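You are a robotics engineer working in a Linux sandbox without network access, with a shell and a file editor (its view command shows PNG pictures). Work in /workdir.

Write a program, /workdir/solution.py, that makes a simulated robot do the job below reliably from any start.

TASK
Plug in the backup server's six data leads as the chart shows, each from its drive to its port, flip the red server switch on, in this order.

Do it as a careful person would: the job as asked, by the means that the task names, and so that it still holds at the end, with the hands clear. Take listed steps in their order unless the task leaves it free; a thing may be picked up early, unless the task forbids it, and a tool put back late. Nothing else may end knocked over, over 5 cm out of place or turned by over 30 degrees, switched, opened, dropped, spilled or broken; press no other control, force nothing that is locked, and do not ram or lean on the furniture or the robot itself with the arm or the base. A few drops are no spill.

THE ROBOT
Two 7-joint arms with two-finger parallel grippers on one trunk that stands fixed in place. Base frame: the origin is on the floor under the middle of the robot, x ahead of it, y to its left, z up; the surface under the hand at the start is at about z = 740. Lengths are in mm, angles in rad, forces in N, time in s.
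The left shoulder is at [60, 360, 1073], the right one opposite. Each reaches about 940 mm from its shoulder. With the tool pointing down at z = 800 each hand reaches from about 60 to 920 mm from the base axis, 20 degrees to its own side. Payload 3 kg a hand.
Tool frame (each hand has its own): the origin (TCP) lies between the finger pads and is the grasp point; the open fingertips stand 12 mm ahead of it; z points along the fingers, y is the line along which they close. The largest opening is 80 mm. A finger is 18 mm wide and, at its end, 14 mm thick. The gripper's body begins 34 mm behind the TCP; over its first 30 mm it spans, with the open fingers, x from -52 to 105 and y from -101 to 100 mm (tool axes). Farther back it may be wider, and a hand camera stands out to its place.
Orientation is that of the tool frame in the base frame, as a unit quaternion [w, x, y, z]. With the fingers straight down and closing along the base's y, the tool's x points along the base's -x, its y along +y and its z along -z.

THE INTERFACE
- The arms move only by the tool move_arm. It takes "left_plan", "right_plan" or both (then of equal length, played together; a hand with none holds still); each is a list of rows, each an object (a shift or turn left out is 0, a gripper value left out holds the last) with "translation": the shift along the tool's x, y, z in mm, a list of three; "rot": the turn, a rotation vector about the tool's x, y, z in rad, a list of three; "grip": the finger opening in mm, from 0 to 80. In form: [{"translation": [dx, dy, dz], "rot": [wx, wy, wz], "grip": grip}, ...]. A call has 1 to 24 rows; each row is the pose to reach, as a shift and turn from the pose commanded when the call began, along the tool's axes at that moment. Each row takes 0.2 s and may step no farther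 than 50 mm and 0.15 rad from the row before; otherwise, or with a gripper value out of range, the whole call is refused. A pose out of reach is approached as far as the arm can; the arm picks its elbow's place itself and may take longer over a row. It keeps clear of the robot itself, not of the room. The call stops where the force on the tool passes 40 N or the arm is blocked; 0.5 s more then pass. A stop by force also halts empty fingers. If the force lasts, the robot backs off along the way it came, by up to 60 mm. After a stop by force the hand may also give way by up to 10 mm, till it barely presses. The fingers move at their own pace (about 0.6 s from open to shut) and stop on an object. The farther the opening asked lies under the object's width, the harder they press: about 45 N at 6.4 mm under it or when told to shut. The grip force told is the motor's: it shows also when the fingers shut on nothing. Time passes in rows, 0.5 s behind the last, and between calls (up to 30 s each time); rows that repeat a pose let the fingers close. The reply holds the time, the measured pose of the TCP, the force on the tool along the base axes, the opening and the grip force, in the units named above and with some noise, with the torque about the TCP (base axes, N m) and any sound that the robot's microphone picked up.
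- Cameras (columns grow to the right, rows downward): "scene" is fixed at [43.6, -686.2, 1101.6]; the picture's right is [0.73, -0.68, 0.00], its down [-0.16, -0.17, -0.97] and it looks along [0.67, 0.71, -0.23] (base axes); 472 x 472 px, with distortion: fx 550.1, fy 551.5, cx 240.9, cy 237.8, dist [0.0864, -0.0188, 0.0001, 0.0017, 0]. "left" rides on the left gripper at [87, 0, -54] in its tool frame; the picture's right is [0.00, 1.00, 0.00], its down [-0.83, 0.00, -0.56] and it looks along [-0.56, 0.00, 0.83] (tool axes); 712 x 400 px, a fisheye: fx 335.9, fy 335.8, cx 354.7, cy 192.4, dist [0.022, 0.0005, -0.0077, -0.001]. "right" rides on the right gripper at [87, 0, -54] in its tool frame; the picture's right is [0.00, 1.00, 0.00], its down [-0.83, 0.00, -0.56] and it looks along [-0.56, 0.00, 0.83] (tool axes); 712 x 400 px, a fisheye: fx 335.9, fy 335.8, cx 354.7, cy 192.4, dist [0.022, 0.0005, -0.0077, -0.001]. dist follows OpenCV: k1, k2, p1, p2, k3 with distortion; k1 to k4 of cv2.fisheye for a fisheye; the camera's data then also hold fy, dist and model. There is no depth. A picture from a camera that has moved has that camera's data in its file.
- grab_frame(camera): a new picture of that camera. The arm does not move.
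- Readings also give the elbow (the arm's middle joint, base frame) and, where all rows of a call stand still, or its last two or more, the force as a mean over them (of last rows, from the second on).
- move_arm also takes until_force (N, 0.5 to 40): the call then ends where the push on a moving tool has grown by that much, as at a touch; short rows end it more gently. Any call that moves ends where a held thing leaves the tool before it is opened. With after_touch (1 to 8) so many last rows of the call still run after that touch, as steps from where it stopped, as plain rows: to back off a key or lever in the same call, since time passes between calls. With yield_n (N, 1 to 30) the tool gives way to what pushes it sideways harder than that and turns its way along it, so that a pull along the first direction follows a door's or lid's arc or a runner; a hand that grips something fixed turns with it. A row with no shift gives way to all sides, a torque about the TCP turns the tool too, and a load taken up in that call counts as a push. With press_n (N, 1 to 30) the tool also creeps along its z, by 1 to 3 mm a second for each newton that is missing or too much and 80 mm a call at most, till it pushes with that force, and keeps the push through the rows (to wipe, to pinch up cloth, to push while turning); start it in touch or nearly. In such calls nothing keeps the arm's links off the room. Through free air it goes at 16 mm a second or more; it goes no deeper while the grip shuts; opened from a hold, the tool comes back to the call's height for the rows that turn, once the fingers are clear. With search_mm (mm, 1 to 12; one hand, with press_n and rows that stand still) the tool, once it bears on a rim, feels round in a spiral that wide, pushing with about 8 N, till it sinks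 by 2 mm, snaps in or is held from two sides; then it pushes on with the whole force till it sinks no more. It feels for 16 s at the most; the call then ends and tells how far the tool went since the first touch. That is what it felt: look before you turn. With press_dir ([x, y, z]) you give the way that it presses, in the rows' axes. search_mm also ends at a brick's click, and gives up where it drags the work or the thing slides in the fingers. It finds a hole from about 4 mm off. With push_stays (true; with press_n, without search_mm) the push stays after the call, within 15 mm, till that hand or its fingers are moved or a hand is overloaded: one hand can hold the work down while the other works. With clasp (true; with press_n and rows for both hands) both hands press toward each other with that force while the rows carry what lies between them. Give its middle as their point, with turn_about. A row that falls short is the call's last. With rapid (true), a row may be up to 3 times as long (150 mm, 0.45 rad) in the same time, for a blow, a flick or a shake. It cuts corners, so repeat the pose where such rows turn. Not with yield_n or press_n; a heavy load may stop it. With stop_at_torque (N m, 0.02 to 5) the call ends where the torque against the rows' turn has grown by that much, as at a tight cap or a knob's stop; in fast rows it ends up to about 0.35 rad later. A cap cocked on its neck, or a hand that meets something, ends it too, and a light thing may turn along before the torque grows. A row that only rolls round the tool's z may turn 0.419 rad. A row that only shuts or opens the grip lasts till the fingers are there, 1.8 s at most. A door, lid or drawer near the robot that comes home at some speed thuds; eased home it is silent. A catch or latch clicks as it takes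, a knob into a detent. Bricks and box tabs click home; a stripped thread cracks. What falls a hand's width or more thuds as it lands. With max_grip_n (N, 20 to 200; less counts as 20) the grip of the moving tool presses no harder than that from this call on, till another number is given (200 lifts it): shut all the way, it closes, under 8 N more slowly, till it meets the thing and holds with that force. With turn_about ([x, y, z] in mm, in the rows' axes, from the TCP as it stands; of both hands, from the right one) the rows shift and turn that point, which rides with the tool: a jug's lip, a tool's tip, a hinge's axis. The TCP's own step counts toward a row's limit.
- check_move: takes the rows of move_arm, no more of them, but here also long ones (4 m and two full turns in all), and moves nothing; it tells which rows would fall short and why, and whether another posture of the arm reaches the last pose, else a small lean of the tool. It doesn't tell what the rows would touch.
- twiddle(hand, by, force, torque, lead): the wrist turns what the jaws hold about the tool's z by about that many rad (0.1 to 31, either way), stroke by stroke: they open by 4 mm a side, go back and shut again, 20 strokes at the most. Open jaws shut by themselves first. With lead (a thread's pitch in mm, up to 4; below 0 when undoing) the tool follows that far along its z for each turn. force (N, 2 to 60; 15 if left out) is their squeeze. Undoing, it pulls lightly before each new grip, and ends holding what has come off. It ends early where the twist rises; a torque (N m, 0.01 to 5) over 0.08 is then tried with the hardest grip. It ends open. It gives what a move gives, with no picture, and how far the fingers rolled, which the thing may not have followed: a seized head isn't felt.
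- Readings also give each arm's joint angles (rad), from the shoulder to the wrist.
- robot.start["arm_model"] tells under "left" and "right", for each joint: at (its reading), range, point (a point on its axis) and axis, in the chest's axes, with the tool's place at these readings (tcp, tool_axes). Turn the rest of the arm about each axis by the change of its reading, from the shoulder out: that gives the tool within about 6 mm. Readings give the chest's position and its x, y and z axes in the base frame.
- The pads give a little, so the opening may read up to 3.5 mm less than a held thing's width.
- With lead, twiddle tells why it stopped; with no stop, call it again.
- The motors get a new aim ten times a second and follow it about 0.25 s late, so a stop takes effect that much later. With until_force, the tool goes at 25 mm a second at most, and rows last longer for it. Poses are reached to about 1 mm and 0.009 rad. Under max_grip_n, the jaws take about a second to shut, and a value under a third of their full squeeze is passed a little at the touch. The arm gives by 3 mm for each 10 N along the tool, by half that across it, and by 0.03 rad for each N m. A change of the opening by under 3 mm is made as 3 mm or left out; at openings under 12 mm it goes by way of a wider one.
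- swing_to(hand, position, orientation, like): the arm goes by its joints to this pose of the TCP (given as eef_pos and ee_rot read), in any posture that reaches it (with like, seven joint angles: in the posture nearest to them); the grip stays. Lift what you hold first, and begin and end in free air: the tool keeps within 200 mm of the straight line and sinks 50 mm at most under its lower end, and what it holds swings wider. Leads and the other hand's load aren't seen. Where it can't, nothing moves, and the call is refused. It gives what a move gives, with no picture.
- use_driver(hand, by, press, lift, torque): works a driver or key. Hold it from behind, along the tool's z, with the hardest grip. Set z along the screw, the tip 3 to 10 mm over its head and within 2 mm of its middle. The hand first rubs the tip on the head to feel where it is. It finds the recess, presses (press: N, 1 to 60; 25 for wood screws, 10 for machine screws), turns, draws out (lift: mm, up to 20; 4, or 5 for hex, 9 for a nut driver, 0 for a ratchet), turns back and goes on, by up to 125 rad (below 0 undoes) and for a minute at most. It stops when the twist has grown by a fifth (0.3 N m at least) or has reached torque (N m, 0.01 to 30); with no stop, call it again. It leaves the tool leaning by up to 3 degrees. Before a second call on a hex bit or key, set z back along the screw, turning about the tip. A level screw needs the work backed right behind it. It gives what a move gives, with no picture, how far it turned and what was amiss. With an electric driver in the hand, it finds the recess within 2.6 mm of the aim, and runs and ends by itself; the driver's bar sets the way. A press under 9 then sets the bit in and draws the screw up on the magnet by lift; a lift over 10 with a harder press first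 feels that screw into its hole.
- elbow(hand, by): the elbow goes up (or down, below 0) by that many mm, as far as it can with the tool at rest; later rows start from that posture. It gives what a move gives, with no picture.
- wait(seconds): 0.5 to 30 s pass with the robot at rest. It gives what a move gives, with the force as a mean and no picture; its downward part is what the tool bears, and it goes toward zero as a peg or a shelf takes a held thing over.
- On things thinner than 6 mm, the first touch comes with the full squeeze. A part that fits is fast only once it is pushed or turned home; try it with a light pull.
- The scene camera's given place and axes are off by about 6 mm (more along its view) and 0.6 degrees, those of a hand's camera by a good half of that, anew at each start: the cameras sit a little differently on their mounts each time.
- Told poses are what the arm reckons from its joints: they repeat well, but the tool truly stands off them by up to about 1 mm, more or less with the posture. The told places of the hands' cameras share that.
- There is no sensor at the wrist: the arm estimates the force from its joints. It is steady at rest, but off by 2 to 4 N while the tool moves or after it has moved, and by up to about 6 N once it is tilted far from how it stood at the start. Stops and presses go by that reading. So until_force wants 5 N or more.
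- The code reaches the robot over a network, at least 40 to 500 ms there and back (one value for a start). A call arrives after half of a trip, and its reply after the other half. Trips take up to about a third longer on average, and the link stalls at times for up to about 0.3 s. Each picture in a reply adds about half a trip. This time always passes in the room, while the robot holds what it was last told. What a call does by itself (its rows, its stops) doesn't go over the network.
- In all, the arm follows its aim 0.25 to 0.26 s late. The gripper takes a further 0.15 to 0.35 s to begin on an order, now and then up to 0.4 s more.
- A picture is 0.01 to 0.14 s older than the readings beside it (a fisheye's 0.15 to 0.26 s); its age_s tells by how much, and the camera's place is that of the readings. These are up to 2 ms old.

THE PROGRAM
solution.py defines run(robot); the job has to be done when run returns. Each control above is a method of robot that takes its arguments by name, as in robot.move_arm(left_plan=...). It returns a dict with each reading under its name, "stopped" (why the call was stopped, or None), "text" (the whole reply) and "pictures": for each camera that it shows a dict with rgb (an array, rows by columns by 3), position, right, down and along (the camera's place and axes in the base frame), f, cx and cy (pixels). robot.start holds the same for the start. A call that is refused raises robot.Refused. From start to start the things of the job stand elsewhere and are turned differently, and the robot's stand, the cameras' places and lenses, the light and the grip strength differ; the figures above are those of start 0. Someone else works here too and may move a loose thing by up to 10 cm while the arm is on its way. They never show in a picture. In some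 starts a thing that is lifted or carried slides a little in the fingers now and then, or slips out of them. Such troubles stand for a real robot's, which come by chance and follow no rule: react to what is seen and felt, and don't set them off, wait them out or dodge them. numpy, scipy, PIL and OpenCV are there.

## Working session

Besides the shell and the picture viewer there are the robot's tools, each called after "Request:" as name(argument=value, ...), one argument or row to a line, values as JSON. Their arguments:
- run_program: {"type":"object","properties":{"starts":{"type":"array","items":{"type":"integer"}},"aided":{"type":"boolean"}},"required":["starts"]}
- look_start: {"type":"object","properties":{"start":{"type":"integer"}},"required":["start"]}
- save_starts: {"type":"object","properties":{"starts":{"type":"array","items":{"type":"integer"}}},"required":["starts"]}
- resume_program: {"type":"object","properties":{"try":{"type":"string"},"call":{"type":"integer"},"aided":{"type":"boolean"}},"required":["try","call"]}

Start 0 reads:
time: 0.0
left_eef_pos: [596.7, 335.9, 1063.3]
left_ee_rot: [0.0, 0.002, 1.0, 0.001]
left_wrist_force: [0.0, 0.0, 0.0]
left_torque: [0.0, 0.0, 0.0]
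left_grip_width: 79.9
left_grasp_force: 0.1
left_joint angles: [0.049, -0.021, -0.003, 2.115, -0.002, 1.049, 0.044]
left_elbow: [135.9, 357.1, 1390.9]
right_eef_pos: [569.8, -122.4, 1074.3]
right_ee_rot: [0.0, -0.001, 1.0, 0.0]
right_wrist_force: [0.0, 0.0, 0.0]
right_torque: [0.0, 0.0, 0.0]
right_grip_width: 79.9
right_grasp_force: 0.0
right_joint angles: [0.361, 0.042, 0.077, 2.009, -0.003, 1.091, 0.438]
right_elbow: [147.1, -319.9, 1385.2]
chest position: [-0.1, 0.1, 1073.1]
chest axes: [[1.0, 0.0, 0.0], [0.0, 1.0, 0.0], [0.0, 0.0, 1.0]]
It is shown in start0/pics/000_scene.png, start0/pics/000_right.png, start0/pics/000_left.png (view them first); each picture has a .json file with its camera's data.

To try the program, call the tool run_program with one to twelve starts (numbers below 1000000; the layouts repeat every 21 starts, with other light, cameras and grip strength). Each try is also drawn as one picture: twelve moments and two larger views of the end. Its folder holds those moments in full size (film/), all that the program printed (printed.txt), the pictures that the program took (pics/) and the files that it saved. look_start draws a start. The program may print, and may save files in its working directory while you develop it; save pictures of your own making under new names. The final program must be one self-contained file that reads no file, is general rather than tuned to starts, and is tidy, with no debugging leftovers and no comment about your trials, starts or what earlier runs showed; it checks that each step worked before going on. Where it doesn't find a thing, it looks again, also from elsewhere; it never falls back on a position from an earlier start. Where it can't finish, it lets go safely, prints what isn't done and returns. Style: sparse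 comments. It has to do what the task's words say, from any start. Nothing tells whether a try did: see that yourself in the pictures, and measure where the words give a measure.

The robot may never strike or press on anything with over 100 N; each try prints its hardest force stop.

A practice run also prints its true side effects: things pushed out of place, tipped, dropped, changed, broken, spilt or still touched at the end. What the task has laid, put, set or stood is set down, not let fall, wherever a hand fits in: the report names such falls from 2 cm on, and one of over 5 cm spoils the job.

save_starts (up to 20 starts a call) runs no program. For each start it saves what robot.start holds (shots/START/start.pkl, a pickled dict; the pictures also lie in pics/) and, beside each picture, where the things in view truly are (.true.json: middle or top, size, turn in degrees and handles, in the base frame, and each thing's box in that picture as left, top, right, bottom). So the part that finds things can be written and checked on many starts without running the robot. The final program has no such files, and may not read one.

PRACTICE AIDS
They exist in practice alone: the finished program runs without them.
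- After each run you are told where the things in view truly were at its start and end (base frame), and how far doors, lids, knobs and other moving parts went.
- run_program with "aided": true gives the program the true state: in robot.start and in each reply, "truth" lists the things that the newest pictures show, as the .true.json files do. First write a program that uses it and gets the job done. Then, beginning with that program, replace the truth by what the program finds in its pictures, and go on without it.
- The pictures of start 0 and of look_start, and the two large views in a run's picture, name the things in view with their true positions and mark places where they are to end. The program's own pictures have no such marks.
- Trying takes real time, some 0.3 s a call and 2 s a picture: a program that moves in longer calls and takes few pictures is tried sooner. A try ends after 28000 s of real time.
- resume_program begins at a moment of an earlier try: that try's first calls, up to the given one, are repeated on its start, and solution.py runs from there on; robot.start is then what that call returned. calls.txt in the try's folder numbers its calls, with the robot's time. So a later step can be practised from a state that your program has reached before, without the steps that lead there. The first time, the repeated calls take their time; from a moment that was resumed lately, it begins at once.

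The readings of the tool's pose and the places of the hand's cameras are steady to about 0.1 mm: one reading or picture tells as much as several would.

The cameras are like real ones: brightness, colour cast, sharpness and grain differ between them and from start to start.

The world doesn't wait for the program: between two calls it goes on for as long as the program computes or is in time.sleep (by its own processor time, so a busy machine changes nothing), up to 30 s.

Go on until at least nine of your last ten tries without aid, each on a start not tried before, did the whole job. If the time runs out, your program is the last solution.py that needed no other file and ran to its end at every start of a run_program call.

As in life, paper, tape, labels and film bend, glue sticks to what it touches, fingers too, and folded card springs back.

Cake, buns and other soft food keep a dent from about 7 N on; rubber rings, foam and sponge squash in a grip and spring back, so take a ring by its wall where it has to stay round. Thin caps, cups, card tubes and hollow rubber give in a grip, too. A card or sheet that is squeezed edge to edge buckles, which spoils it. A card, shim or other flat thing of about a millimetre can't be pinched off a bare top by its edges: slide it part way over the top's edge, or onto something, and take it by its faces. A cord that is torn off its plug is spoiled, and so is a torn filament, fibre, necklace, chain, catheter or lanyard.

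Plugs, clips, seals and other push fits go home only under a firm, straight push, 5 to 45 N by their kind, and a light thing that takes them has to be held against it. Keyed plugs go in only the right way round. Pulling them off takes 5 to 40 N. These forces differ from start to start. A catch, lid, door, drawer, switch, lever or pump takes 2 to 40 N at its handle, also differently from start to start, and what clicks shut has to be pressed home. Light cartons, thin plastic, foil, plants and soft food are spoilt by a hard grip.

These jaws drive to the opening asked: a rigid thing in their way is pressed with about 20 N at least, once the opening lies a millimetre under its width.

```bash
cd /workdir; ls -laR . | head -50; cat start0/pics/*.json; nproc; free -g; python3 -c "import numpy, scipy, cv2, PIL; print(numpy.__version__, scipy.__version__, cv2.__version__, PIL.__version__)"
```

```text
.:
total 16
drwxr-xr-x  4 agent agent 4096 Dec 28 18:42 .
drwxr-xr-x 22 root  root  4096 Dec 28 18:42 ..
drwxr-xr-x  2 agent agent 4096 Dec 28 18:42 pics
drwxr-xr-x  3 agent agent 4096 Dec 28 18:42 start0

./pics:
total 8
drwxr-xr-x 2 agent agent 4096 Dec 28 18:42 .
drwxr-xr-x 4 agent agent 4096 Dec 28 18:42 ..

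./start0:
total 12
drwxr-xr-x 3 agent agent 4096 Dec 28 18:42 .
drwxr-xr-x 4 agent agent 4096 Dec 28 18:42 ..
drwxr-xr-x 2 agent agent 4096 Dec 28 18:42 pics

./start0/pics:
total 1212
drwxr-xr-x 2 agent agent   4096 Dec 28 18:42 .
drwxr-xr-x 3 agent agent   4096 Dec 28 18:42 ..
-rw-r--r-- 1 agent agent    268 Jan  1  1970 000_left.json
-rw-r--r-- 1 agent agent 443243 Jan  1  1970 000_left.png
-rw-r--r-- 1 agent agent    270 Jan  1  1970 000_right.json
-rw-r--r-- 1 agent agent 387473 Jan  1  1970 000_right.png
-rw-r--r-- 1 agent agent    274 Jan  1  1970 000_scene.json
-rw-r--r-- 1 agent agent 381370 Jan  1  1970 000_scene.png
{"position": [510.5, 336.1, 1117.2], "right": [0.0022, 1.0, 0.001], "down": [0.8272, -0.0023, 0.5621], "along": [0.5621, -0.0005, -0.8272], "f": 335.9, "cx": 354.7, "cy": 192.4, "fy": 335.8, "dist": [0.022, 0.0005, -0.0077, -0.001], "model": "fisheye", "age_s": 0.182}{"position": [482.7, -121.8, 1127.0], "right": [-0.0022, 1.0, -0.0009], "down": [0.8267, 0.0023, 0.5626], "along": [0.5626, 0.0004, -0.8267], "f": 335.9, "cx": 354.7, "cy": 192.4, "fy": 335.8, "dist": [0.022, 0.0005, -0.0077, -0.001], "model": "fisheye", "age_s": 0.214}{"position": [43.6, -686.2, 1101.6], "right": [0.7293, -0.6842, 0.0], "down": [-0.1601, -0.1706, -0.9723], "along": [0.6652, 0.7091, -0.2339], "f": 550.1, "cx": 240.9, "cy": 237.8, "fy": 551.5, "dist": [0.0864, -0.0188, 0.0001, 0.0017, 0], "model": "radial", "age_s": 0.053}2
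               total        used        free      shared  buff/cache   available
Mem:               3           0           3           0           0           3
Swap:              0           0           0
2.3.5 1.16.1 4.12.0 12.3.0
```

View /workdir/start0/pics/000_scene.png

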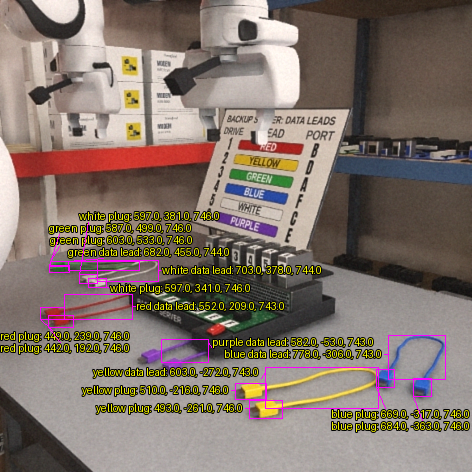

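View /workdir/start0/pics/000_right.png

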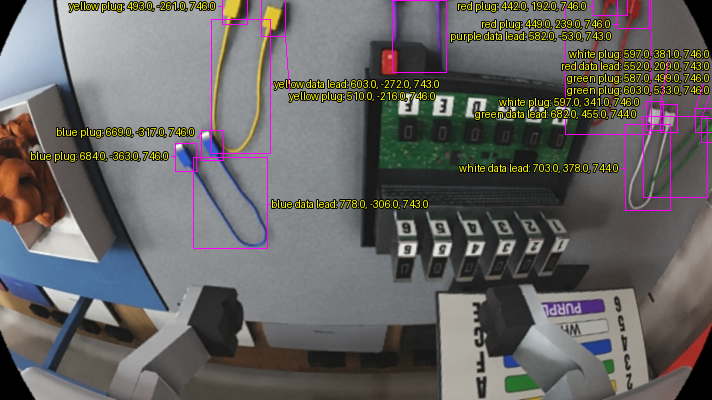

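View /workdir/start0/pics/000_left.png

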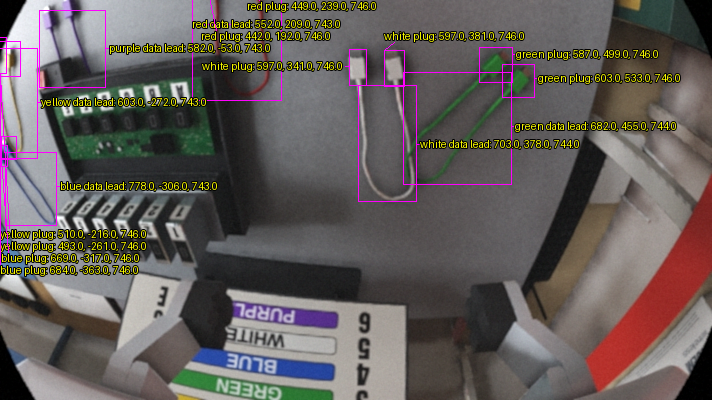

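Request:
save_starts(
  starts=[0,1,2,3,4,5,6,7,8,9,10,11,12,13,14,15,16,17,18,19],
)

```text
shots/0: start.pkl, pics/000_scene.true.json, pics/000_right.true.json, pics/000_left.true.json
shots/1: start.pkl, pics/000_scene.true.json, pics/000_right.true.json, pics/000_left.true.json
shots/2: start.pkl, pics/000_scene.true.json, pics/000_right.true.json, pics/000_left.true.json
shots/3: start.pkl, pics/000_scene.true.json, pics/000_right.true.json, pics/000_left.true.json
shots/4: start.pkl, pics/000_scene.true.json, pics/000_right.true.json, pics/000_left.true.json
shots/5: start.pkl, pics/000_scene.true.json, pics/000_right.true.json, pics/000_left.true.json
shots/6: start.pkl, pics/000_scene.true.json, pics/000_right.true.json, pics/000_left.true.json
shots/7: start.pkl, pics/000_scene.true.json, pics/000_right.true.json, pics/000_left.true.json
shots/8: start.pkl, pics/000_scene.true.json, pics/000_right.true.json, pics/000_left.true.json
shots/9: start.pkl, pics/000_scene.true.json, pics/000_right.true.json, pics/000_left.true.json
shots/10: start.pkl, pics/000_scene.true.json, pics/000_right.true.json, pics/000_left.true.json
shots/11: start.pkl, pics/000_scene.true.json, pics/000_right.true.json, pics/000_left.true.json
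shots/12: start.pkl, pics/000_scene.true.json, pics/000_right.true.json, pics/000_left.true.json
shots/13: start.pkl, pics/000_scene.true.json, pics/000_right.true.json, pics/000_left.true.json
shots/14: start.pkl, pics/000_scene.true.json, pics/000_right.true.json, pics/000_left.true.json
shots/15: start.pkl, pics/000_scene.true.json, pics/000_right.true.json, pics/000_left.true.json
shots/16: start.pkl, pics/000_scene.true.json, pics/000_right.true.json, pics/000_left.true.json
shots/17: start.pkl, pics/000_scene.true.json, pics/000_right.true.json, pics/000_left.true.json
shots/18: start.pkl, pics/000_scene.true.json, pics/000_right.true.json, pics/000_left.true.json
shots/19: start.pkl, pics/000_scene.true.json, pics/000_right.true.json, pics/000_left.true.json
```

Request:
look_start(
  start=1,
)

```text
time: 0.0
left_eef_pos: [574.9, 350.6, 1137.1]
left_ee_rot: [0.0, 0.0, 1.0, 0.0]
left_wrist_force: [0.0, 0.0, 0.0]
left_torque: [0.0, 0.0, 0.0]
left_grip_width: 80.0
left_grasp_force: 0.0
left_joint angles: [0.024, -0.14, -0.005, 2.056, 0.0, 1.223, 0.019]
left_elbow: [98.1, 360.0, 1396.9]
right_eef_pos: [678.7, -155.2, 1113.4]
right_ee_rot: [0.0, 0.0, 1.0, 0.0]
right_wrist_force: [0.0, 0.0, 0.0]
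right_torque: [0.0, 0.0, 0.0]
right_grip_width: 80.0
right_grasp_force: 0.1
right_joint angles: [0.258, 0.3, 0.072, 1.559, -0.023, 1.283, 0.333]
right_elbow: [224.7, -309.8, 1350.9]
chest position: [0.0, -0.1, 1072.9]
chest axes: [[1.0, 0.0, 0.0], [0.0, 1.0, 0.0], [0.0, 0.0, 1.0]]
pictures: runs/002_start1/pics/000_scene.png, runs/002_start1/pics/000_right.png, runs/002_start1/pics/000_left.png
```

```bash
cd /workdir; ls -R shots/0; python3 - <<'E'
import pickle, json
s=pickle.load(open('shots/0/start.pkl','rb'))
for k,v in s.items():
    if k=='pictures':
        for c,p in v.items():
            print(c,{kk:(vv.shape if kk=='rgb' else vv) for kk,vv in p.items()})
    else: print(k, v)
for c in ['scene','right','left']:
    print(c); 
    d=json.load(open(f'shots/0/pics/000_{c}.true.json'))
    print(json.dumps(d)[:6000])
E
```

```text
shots/0:
pics
start.pkl

shots/0/pics:
000_left.json
000_left.png
000_left.true.json
000_right.json
000_right.png
000_right.true.json
000_scene.json
000_scene.png
000_scene.true.json
stopped None
text time: 0.0
left_eef_pos: [596.7, 335.9, 1063.3]
left_ee_rot: [0.0, 0.002, 1.0, 0.001]
left_wrist_force: [0.0, 0.0, 0.0]
left_torque: [0.0, 0.0, 0.0]
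left_grip_width: 79.9
left_grasp_force: 0.1
left_joint angles: [0.049, -0.021, -0.003, 2.115, -0.002, 1.049, 0.044]
left_elbow: [135.9, 357.1, 1390.9]
right_eef_pos: [569.8, -122.4, 1074.3]
right_ee_rot: [0.0, -0.001, 1.0, 0.0]
right_wrist_force: [0.0, 0.0, 0.0]
right_torque: [0.0, 0.0, 0.0]
right_grip_width: 79.9
right_grasp_force: 0.0
right_joint angles: [0.361, 0.042, 0.077, 2.009, -0.003, 1.091, 0.438]
right_elbow: [147.1, -319.9, 1385.2]
chest position: [-0.1, 0.1, 1073.1]
chest axes: [[1.0, 0.0, 0.0], [0.0, 1.0, 0.0], [0.0, 0.0, 1.0]]
time 0.0
left_eef_pos [596.7, 335.9, 1063.3]
left_ee_rot [0.0, 0.002, 1.0, 0.001]
left_wrist_force [0.0, 0.0, 0.0]
left_torque [0.0, 0.0, 0.0]
left_grip_width 79.9
left_grasp_force 0.1
left_joint angles [0.049, -0.021, -0.003, 2.115, -0.002, 1.049, 0.044]
left_elbow [135.9, 357.1, 1390.9]
right_eef_pos [569.8, -122.4, 1074.3]
right_ee_rot [0.0, -0.001, 1.0, 0.0]
right_wrist_force [0.0, 0.0, 0.0]
right_torque [0.0, 0.0, 0.0]
right_grip_width 79.9
right_grasp_force 0.0
right_joint angles [0.361, 0.042, 0.077, 2.009, -0.003, 1.091, 0.438]
right_elbow [147.1, -319.9, 1385.2]
chest position [-0.1, 0.1, 1073.1]
chest axes [[1.0, 0.0, 0.0], [0.0, 1.0, 0.0], [0.0, 0.0, 1.0]]
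scene {'position': array([  43.6, -686.2, 1101.6]), 'right': array([ 0.7293, -0.6842,  0.    ]), 'down': array([-0.1601, -0.1706, -0.9723]), 'along': array([ 0.6652,  0.7091, -0.2339]), 'f': 550.1, 'cx': 240.9, 'cy': 237.8, 'fy': 551.5, 'dist': array([ 0.0864, -0.0188,  0.0001,  0.0017,  0.    ]), 'model': 'radial', 'age_s': 0.053, 'rgb': (472, 472, 3)}
right {'position': array([ 482.7, -121.8, 1127. ]), 'right': array([-2.2e-03,  1.0e+00, -9.0e-04]), 'down': array([0.8267, 0.0023, 0.5626]), 'along': array([ 5.626e-01,  4.000e-04, -8.267e-01]), 'f': 335.9, 'cx': 354.7, 'cy': 192.4, 'fy': 335.8, 'dist': array([ 0.022 ,  0.0005, -0.0077, -0.001 ]), 'model': 'fisheye', 'age_s': 0.214, 'rgb': (400, 712, 3)}
left {'position': array([ 510.5,  336.1, 1117.2]), 'right': array([0.0022, 1.    , 0.001 ]), 'down': array([ 0.8272, -0.0023,  0.5621]), 'along': array([ 5.621e-01, -5.000e-04, -8.272e-01]), 'f': 335.9, 'cx': 354.7, 'cy': 192.4, 'fy': 335.8, 'dist': array([ 0.022 ,  0.0005, -0.0077, -0.001 ]), 'model': 'fisheye', 'age_s': 0.182, 'rgb': (400, 712, 3)}
arm_model {'left': {'at': [0.048, -0.02182, -0.00279, 2.11551, -0.0014, 1.04859, 0.04311], 'range': [[-2.86234, 2.86234], [-1.72788, 1.72788], [-2.86234, 2.86234], [0.10472, 3.03687], [-2.86234, 2.86234], [-0.57596, 3.12414], [-3.64774, 2.07694]], 'point': [[60.0, 360.0, 0.0], [60.0, 360.0, 0.0], [53.1, 360.3, 315.9], [135.5, 356.6, 317.7], [509.0, 339.7, 197.4], [509.0, 339.7, 197.4], [596.8, 335.8, 90.3]], 'axis': [[0.0, 0.0, -1.0], [0.048, 0.9988, 0.0], [0.0217, -0.001, -0.9998], [0.0452, 0.999, -0.0001], [-0.8655, 0.0392, 0.4995], [0.0459, 0.9989, 0.0011], [0.0008, -0.0012, 1.0]], 'slides': [False, False, False, False, False, False, False], 'tcp': [596.8, 335.9, -9.7], 'tool_axes': [[-1.0, 0.0027, 0.0008], [0.0027, 1.0, 0.0012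], [-0.0008, 0.0012, -1.0]]}, 'right': {'at': [0.36181, 0.04224, 0.07592, 2.00818, -0.00436, 1.09153, 0.43825], 'range': [[-2.86234, 2.86234], [-1.72788, 1.72788], [-2.86234, 2.86234], [0.10472, 3.03687], [-2.86234, 2.86234], [-0.57596, 3.12414], [-3.64774, 2.07694]], 'point': [[60.0, -360.0, 0.0], [60.0, -360.0, 0.0], [72.5, -355.3, 315.7], [147.1, -320.3, 312.3], [490.1, -159.5, 208.3], [490.1, -159.5, 208.3], [569.7, -122.1, 101.3]], 'axis': [[0.0, 0.0, 1.0], [-0.3539, 0.9353, 0.0], [0.0394, 0.0149, 0.9991], [-0.4238, 0.9058, 0.0032], [0.8031, 0.3773, -0.4612], [-0.4256, 0.9049, -0.0006], [0.0002, -0.0006, -1.0]], 'slides': [False, False, False, False, False, False, False], 'tcp': [569.7, -122.2, 1.3], 'tool_axes': [[-1.0, -0.0013, -0.0002], [-0.0013, 1.0, -0.0006], [0.0002, -0.0006, -1.0]]}}
scene
{"time_s": 0.0, "things": [{"name": "red data lead", "centre": [552.0, 209.0, 743.0], "corners": [[617.0, 231.0, 742.0], [469.0, 236.0, 746.0], [462.0, 189.0, 746.0], [621.0, 193.0, 742.0]], "top_z": 746.0, "box": [64, 294, 132, 319]}, {"name": "red plug", "centre": [449.0, 239.0, 746.0], "size": [17.0, 12.0, 41.0], "yaw": -98.0, "tilt": 90, "foot_top_z": [740.0, 752.0], "box": [40, 307, 64, 319]}, {"name": "red plug", "centre": [442.0, 192.0, 746.0], "size": [17.0, 12.0, 41.0], "yaw": -98.0, "tilt": 90, "foot_top_z": [740.0, 752.0], "box": [48, 315, 73, 327]}, {"name": "yellow data lead", "centre": [603.0, -272.0, 743.0], "corners": [[529.0, -224.0, 746.0], [512.0, -269.0, 746.0], [667.0, -306.0, 742.0], [678.0, -280.0, 742.0]], "top_z": 746.0, "box": [265, 367, 378, 408]}, {"name": "yellow plug", "centre": [510.0, -216.0, 746.0], "size": [17.0, 12.0, 41.0], "yaw": -112.0, "tilt": 90, "foot_top_z": [740.0, 752.0], "box": [235, 383, 266, 399]}, {"name": "yellow plug", "centre":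 [493.0, -261.0, 746.0], "size": [17.0, 12.0, 41.0], "yaw": -112.0, "tilt": 90, "foot_top_z": [740.0, 752.0], "box": [249, 400, 282, 418]}, {"name": "green data lead", "centre": [682.0, 455.0, 744.0], "corners": [[620.0, 521.0, 746.0], [603.0, 486.0, 746.0], [735.0, 407.0, 744.0], [749.0, 439.0, 742.0]], "top_z": 746.0, "box": [68, 261, 139, 270]}, {"name": "green plug", "centre": [603.0, 533.0, 746.0], "size": [17.0, 12.0, 41.0], "yaw": -125.0, "tilt": 90, "foot_top_z": [740.0, 752.0], "box": [50, 261, 68, 266]}, {"name": "green plug", "centre": [587.0, 499.0, 746.0], "size": [17.0, 12.0, 41.0], "yaw": -128.0, "tilt": 90, "foot_top_z": [740.0, 752.0], "box": [49, 265, 69, 272]}, {"name": "blue data lead", "centre": [778.0, -306.0, 743.0], "corners": [[837.0, -269.0, 742.0], [688.0, -311.0, 746.0], [703.0, -356.0, 746.0], [848.0, -306.0, 742.0]], "top_z": 746.0, "box": [388, 335, 445, 379]}, {"name": "blue plug", "centre": [669.0, -317.0, 746.0], "size": [17.0, 12.0, 41.0], "yaw": -71.0, "tilt": 90, "foot_top_z": [740.0, 752.0], "box": [376, 369, 394, 387]}, {"name": "blue plug", "centre": [684.0, -363.0, 746.0], "size": [17.0, 12.0, 41.0], "yaw": -71.0, "tilt": 90, "foot_top_z": [740.0, 752.0], "box": [413, 378, 431, 396]}, {"name": "white data lead", "centre": [703.0, 378.0, 744.0], "corners": [[763.0, 413.0, 748.0], [617.0, 386.0, 746.0], [618.0, 343.0, 746.0], [774.0, 378.0, 745.0]], "top_z": 748.0, "box": [97, 260, 158, 281]}, {"name": "white plug", "centre": [597.0, 381.0, 746.0], "size": [17.0, 12.0, 41.0], "yaw": -78.0, "tilt": 90, "foot_top_z": [740.0, 752.0], "box": [79, 274, 97, 283]}, {"name": "white plug", "centre": [597.0, 341.0, 746.0], "size": [17.0, 12.0, 41.0], "yaw": -84.0, "tilt": 90, "foot_top_z": [740.0, 752.0], "box": [88, 278, 106, 287]}, {"name":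 "purple data lead", "centre": [582.0, -53.0, 743.0], "corners": [[653.0, -32.0, 742.0], [494.0, -36.0, 746.0], [498.0, -84.0, 746.0], [652.0, -65.0, 742.0]], "top_z": 746.0, "box": [161, 339, 208, 362]}]}
right
{"time_s": 0.0, "things": [{"name": "red data lead", "centre": [552.0, 209.0, 743.0], "corners": [[617.0, 231.0, 742.0], [469.0, 236.0, 746.0], [462.0, 189.0, 746.0], [621.0, 193.0, 742.0]], "top_z": 746.0, "box": [565, -3, 651, 134]}, {"name": "red plug", "centre": [449.0, 239.0, 746.0], "size": [17.0, 12.0, 41.0], "yaw": -98.0, "tilt": 90, "foot_top_z": [740.0, 752.0], "box": [617, -14, 649, 28]}, {"name": "red plug", "centre": [442.0, 192.0, 746.0], "size": [17.0, 12.0, 41.0], "yaw": -98.0, "tilt": 90, "foot_top_z": [740.0, 752.0], "box": [593, -28, 627, 15]}, {"name": "yellow data lead", "centre": [603.0, -272.0, 743.0], "corners": [[529.0, -224.0, 746.0], [512.0, -269.0, 746.0], [667.0, -306.0, 742.0], [678.0, -280.0, 742.0]], "top_z": 746.0, "box": [211, 19, 270, 153]}, {"name": "yellow plug", "centre": [510.0, -216.0, 746.0], "size": [17.0, 12.0, 41.0], "yaw": -112.0, "tilt": 90, "foot_top_z": [740.0, 752.0], "box": [261, -2, 285, 36]}, {"name": "yellow plug", "centre": [493.0, -261.0, 746.0], "size": [17.0, 12.0, 41.0], "yaw": -112.0, "tilt": 90, "foot_top_z": [740.0, 752.0], "box": [222, -14, 247, 24]}, {"name": "green data lead", "centre": [682.0, 455.0, 744.0], "corners": [[620.0, 521.0, 746.0], [603.0, 486.0, 746.0], [735.0, 407.0, 744.0], [749.0, 439.0, 742.0]], "top_z": 746.0, "box": [643, 116, 707, 197]}, {"name": "green plug", "centre": [603.0, 533.0, 746.0], "size": [17.0, 12.0, 41.0], "yaw": -125.0, "tilt": 90, "foot_top_z": [740.0, 752.0], "box": [701, 118, 717, 142]}, {"name": "green plug", "centre": [587.0, 499.0, 746.0], "size": [17.0, 12.0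, 41.0], "yaw": -128.0, "tilt": 90, "foot_top_z": [740.0, 752.0], "box": [695, 108, 712, 132]}, {"name": "blue data lead", "centre": [778.0, -306.0, 743.0], "corners": [[837.0, -269.0, 742.0], [688.0, -311.0, 746.0], [703.0, -356.0, 746.0], [848.0, -306.0, 742.0]], "top_z": 746.0, "box": [193, 157, 267, 248]}, {"name": "blue plug", "centre": [669.0, -317.0, 746.0], "size": [17.0, 12.0, 41.0], "yaw": -71.0, "tilt": 90, "foot_top_z": [740.0, 752.0], "box": [201, 130, 223, 160]}, {"name": "blue plug", "centre": [684.0, -363.0, 746.0], "size": [17.0, 12.0, 41.0], "yaw": -71.0, "tilt": 90, "foot_top_z": [740.0, 752.0], "box": [175, 143, 196, 171]}, {"name": "white data lead", "centre": [703.0, 378.0, 744.0], "corners": [[763.0, 413.0, 748.0], [617.0, 386.0, 746.0], [618.0, 343.0, 746.0], [774.0, 378.0, 745.0]], "top_z": 748.0, "box": [625, 124, 670, 210]}, {"name": "white plug", "centre": [597.0, 381.0, 746.0], "size": [17.0, 12.0, 41.0], "yaw": -78.0, "tilt": 90, "foot_top_z": [740.0, 752.0], "box": [660, 104, 677, 132]}, {"name": "white plug", "centre": [597.0, 341.0, 746.0], "size": [17.0, 12.0, 41.0], "yaw": -84.0, "tilt": 90, "foot_top_z": [740.0, 752.0], "box": [646, 101, 663, 130]}, {"name": "purple data lead", "centre": [582.0, -53.0, 743.0], "corners": [[653.0, -32.0, 742.0], [494.0, -36.0, 746.0], [498.0, -84.0, 746.0], [652.0, -65.0, 742.0]], "top_z": 746.0, "box": [392, 0, 446, 72]}]}
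left
{"time_s": 0.0, "things": [{"name": "red data lead", "centre": [552.0, 209.0, 743.0], "corners": [[617.0, 231.0, 742.0], [469.0, 236.0, 746.0], [462.0, 189.0, 746.0], [621.0, 193.0, 742.0]], "top_z": 746.0, "box": [192, -52, 281, 100]}, {"name": "red plug", "centre": [449.0, 239.0, 746.0], "size": [17.0, 12.0, 41.0], "yaw": -98.0, "tilt": 90, "foot_top_z": [740.0, 752.0], "box": [247, -82, 272, -42]}, {"name": "red plug", "centre": [442.0, 192.0, 746.0], "size": [17.0, 12.0, 41.0], "yaw": -98.0, "tilt": 90, "foot_top_z": [740.0, 752.0], "box": [201, -81, 232, -40]}, {"name": "yellow data lead", "centre": [603.0, -272.0, 743.0], "corners": [[529.0, -224.0, 746.0], [512.0, -269.0, 746.0], [667.0, -306.0, 742.0], [678.0, -280.0, 742.0]], "top_z": 746.0, "box": [-18, 48, 37, 158]}, {"name": "yellow plug", "centre": [510.0, -216.0, 746.0], "size": [17.0, 12.0, 41.0], "yaw": -112.0, "tilt": 90, "foot_top_z": [740.0, 752.0], "box": [-1, 41, 20, 76]}, {"name": "yellow plug", "centre": [493.0, -261.0, 746.0], "size": [17.0, 12.0, 41.0], "yaw": -112.0, "tilt": 90, "foot_top_z": [740.0, 752.0], "box": [-14, 37, 6, 73]}, {"name": "green data lead", "centre": [682.0, 455.0, 744.0], "corners": [[620.0, 521.0, 746.0], [603.0, 486.0, 746.0], [735.0, 407.0, 744.0], [749.0, 439.0, 742.0]], "top_z": 746.0, "box": [403, 72, 511, 184]}, {"name": "green plug", "centre": [603.0, 533.0, 746.0], "size": [17.0, 12.0, 41.0], "yaw": -125.0, "tilt": 90, "foot_top_z": [740.0, 752.0], "box": [502, 64, 534, 97]}, {"name": "green plug", "centre": [587.0, 499.0, 746.0], "size": [17.0, 12.0, 41.0], "yaw": -128.0, "tilt": 90, "foot_top_z": [740.0, 752.0], "box": [479, 47, 512, 82]}, {"name": "blue data lead", "centre": [778.0, -306.0, 743.0], "corners": [[837.0, -269.0, 742.0], [688.0, -311.0, 746.0],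 [703.0, -356.0, 746.0], [848.0, -306.0, 742.0]], "top_z": 746.0, "box": [5, 152, 56, 225]}, {"name": "blue plug", "centre": [669.0, -317.0, 746.0], "size": [17.0, 12.0, 41.0], "yaw": -71.0, "tilt": 90, "foot_top_z": [740.0, 752.0], "box": [1, 136, 16, 159]}, {"name": "blue plug", "centre": [684.0, -363.0, 746.0], "size": [17.0, 12.0, 41.0], "yaw": -71.0, "tilt": 90, "foot_top_z": [740.0, 752.0], "box": [-6, 145, 7, 166]}, {"name": "white data lead", "centre": [703.0, 378.0, 744.0], "corners": [[763.0, 413.0, 748.0], [617.0, 386.0, 746.0], [618.0, 343.0, 746.0], [774.0, 378.0, 745.0]], "top_z": 748.0, "box": [358, 85, 416, 201]}, {"name": "white plug", "centre": [597.0, 381.0, 746.0], "size": [17.0, 12.0, 41.0], "yaw": -78.0, "tilt": 90, "foot_top_z": [740.0, 752.0], "box": [384, 50, 404, 86]}, {"name": "white plug", "centre": [597.0, 341.0, 746.0], "size": [17.0, 12.0, 41.0], "yaw": -84.0, "tilt": 90, "foot_top_z": [740.0, 752.0], "box": [349, 49, 366, 85]}, {"name": "purple data lead", "centre": [582.0, -53.0, 743.0], "corners": [[653.0, -32.0, 742.0], [494.0, -36.0, 746.0], [498.0, -84.0, 746.0], [652.0, -65.0, 742.0]], "top_z": 746.0, "box": [39, 10, 105, 87]}]}
```

```bash
cd /workdir; mkdir -p v; python3 - <<'E'
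import pickle, numpy as np, cv2
ims=[pickle.load(open(f'shots/{i}/start.pkl','rb'))['pictures']['scene']['rgb'] for i in range(20)]
print([i.shape for i in ims])
ims=[cv2.resize(i,(472,472)) for i in ims]
for k in range(2):
    sub=ims[k*12:(k+1)*12]
    while len(sub)%4: sub.append(np.zeros_like(ims[0]))
    m=np.vstack([np.hstack(sub[r*4:(r+1)*4]) for r in range(len(sub)//4)])
    cv2.imwrite(f'v/scenes{k}.png',m[:,:,::-1])
E
```

```text
[(472, 472, 3), (472, 472, 3), (472, 472, 3), (472, 472, 3), (472, 472, 3), (472, 472, 3), (472, 472, 3), (472, 472, 3), (472, 472, 3), (472, 472, 3), (472, 472, 3), (472, 472, 3), (472, 472, 3), (472, 472, 3), (472, 472, 3), (472, 472, 3), (472, 472, 3), (472, 472, 3), (472, 472, 3), (472, 472, 3)]
```

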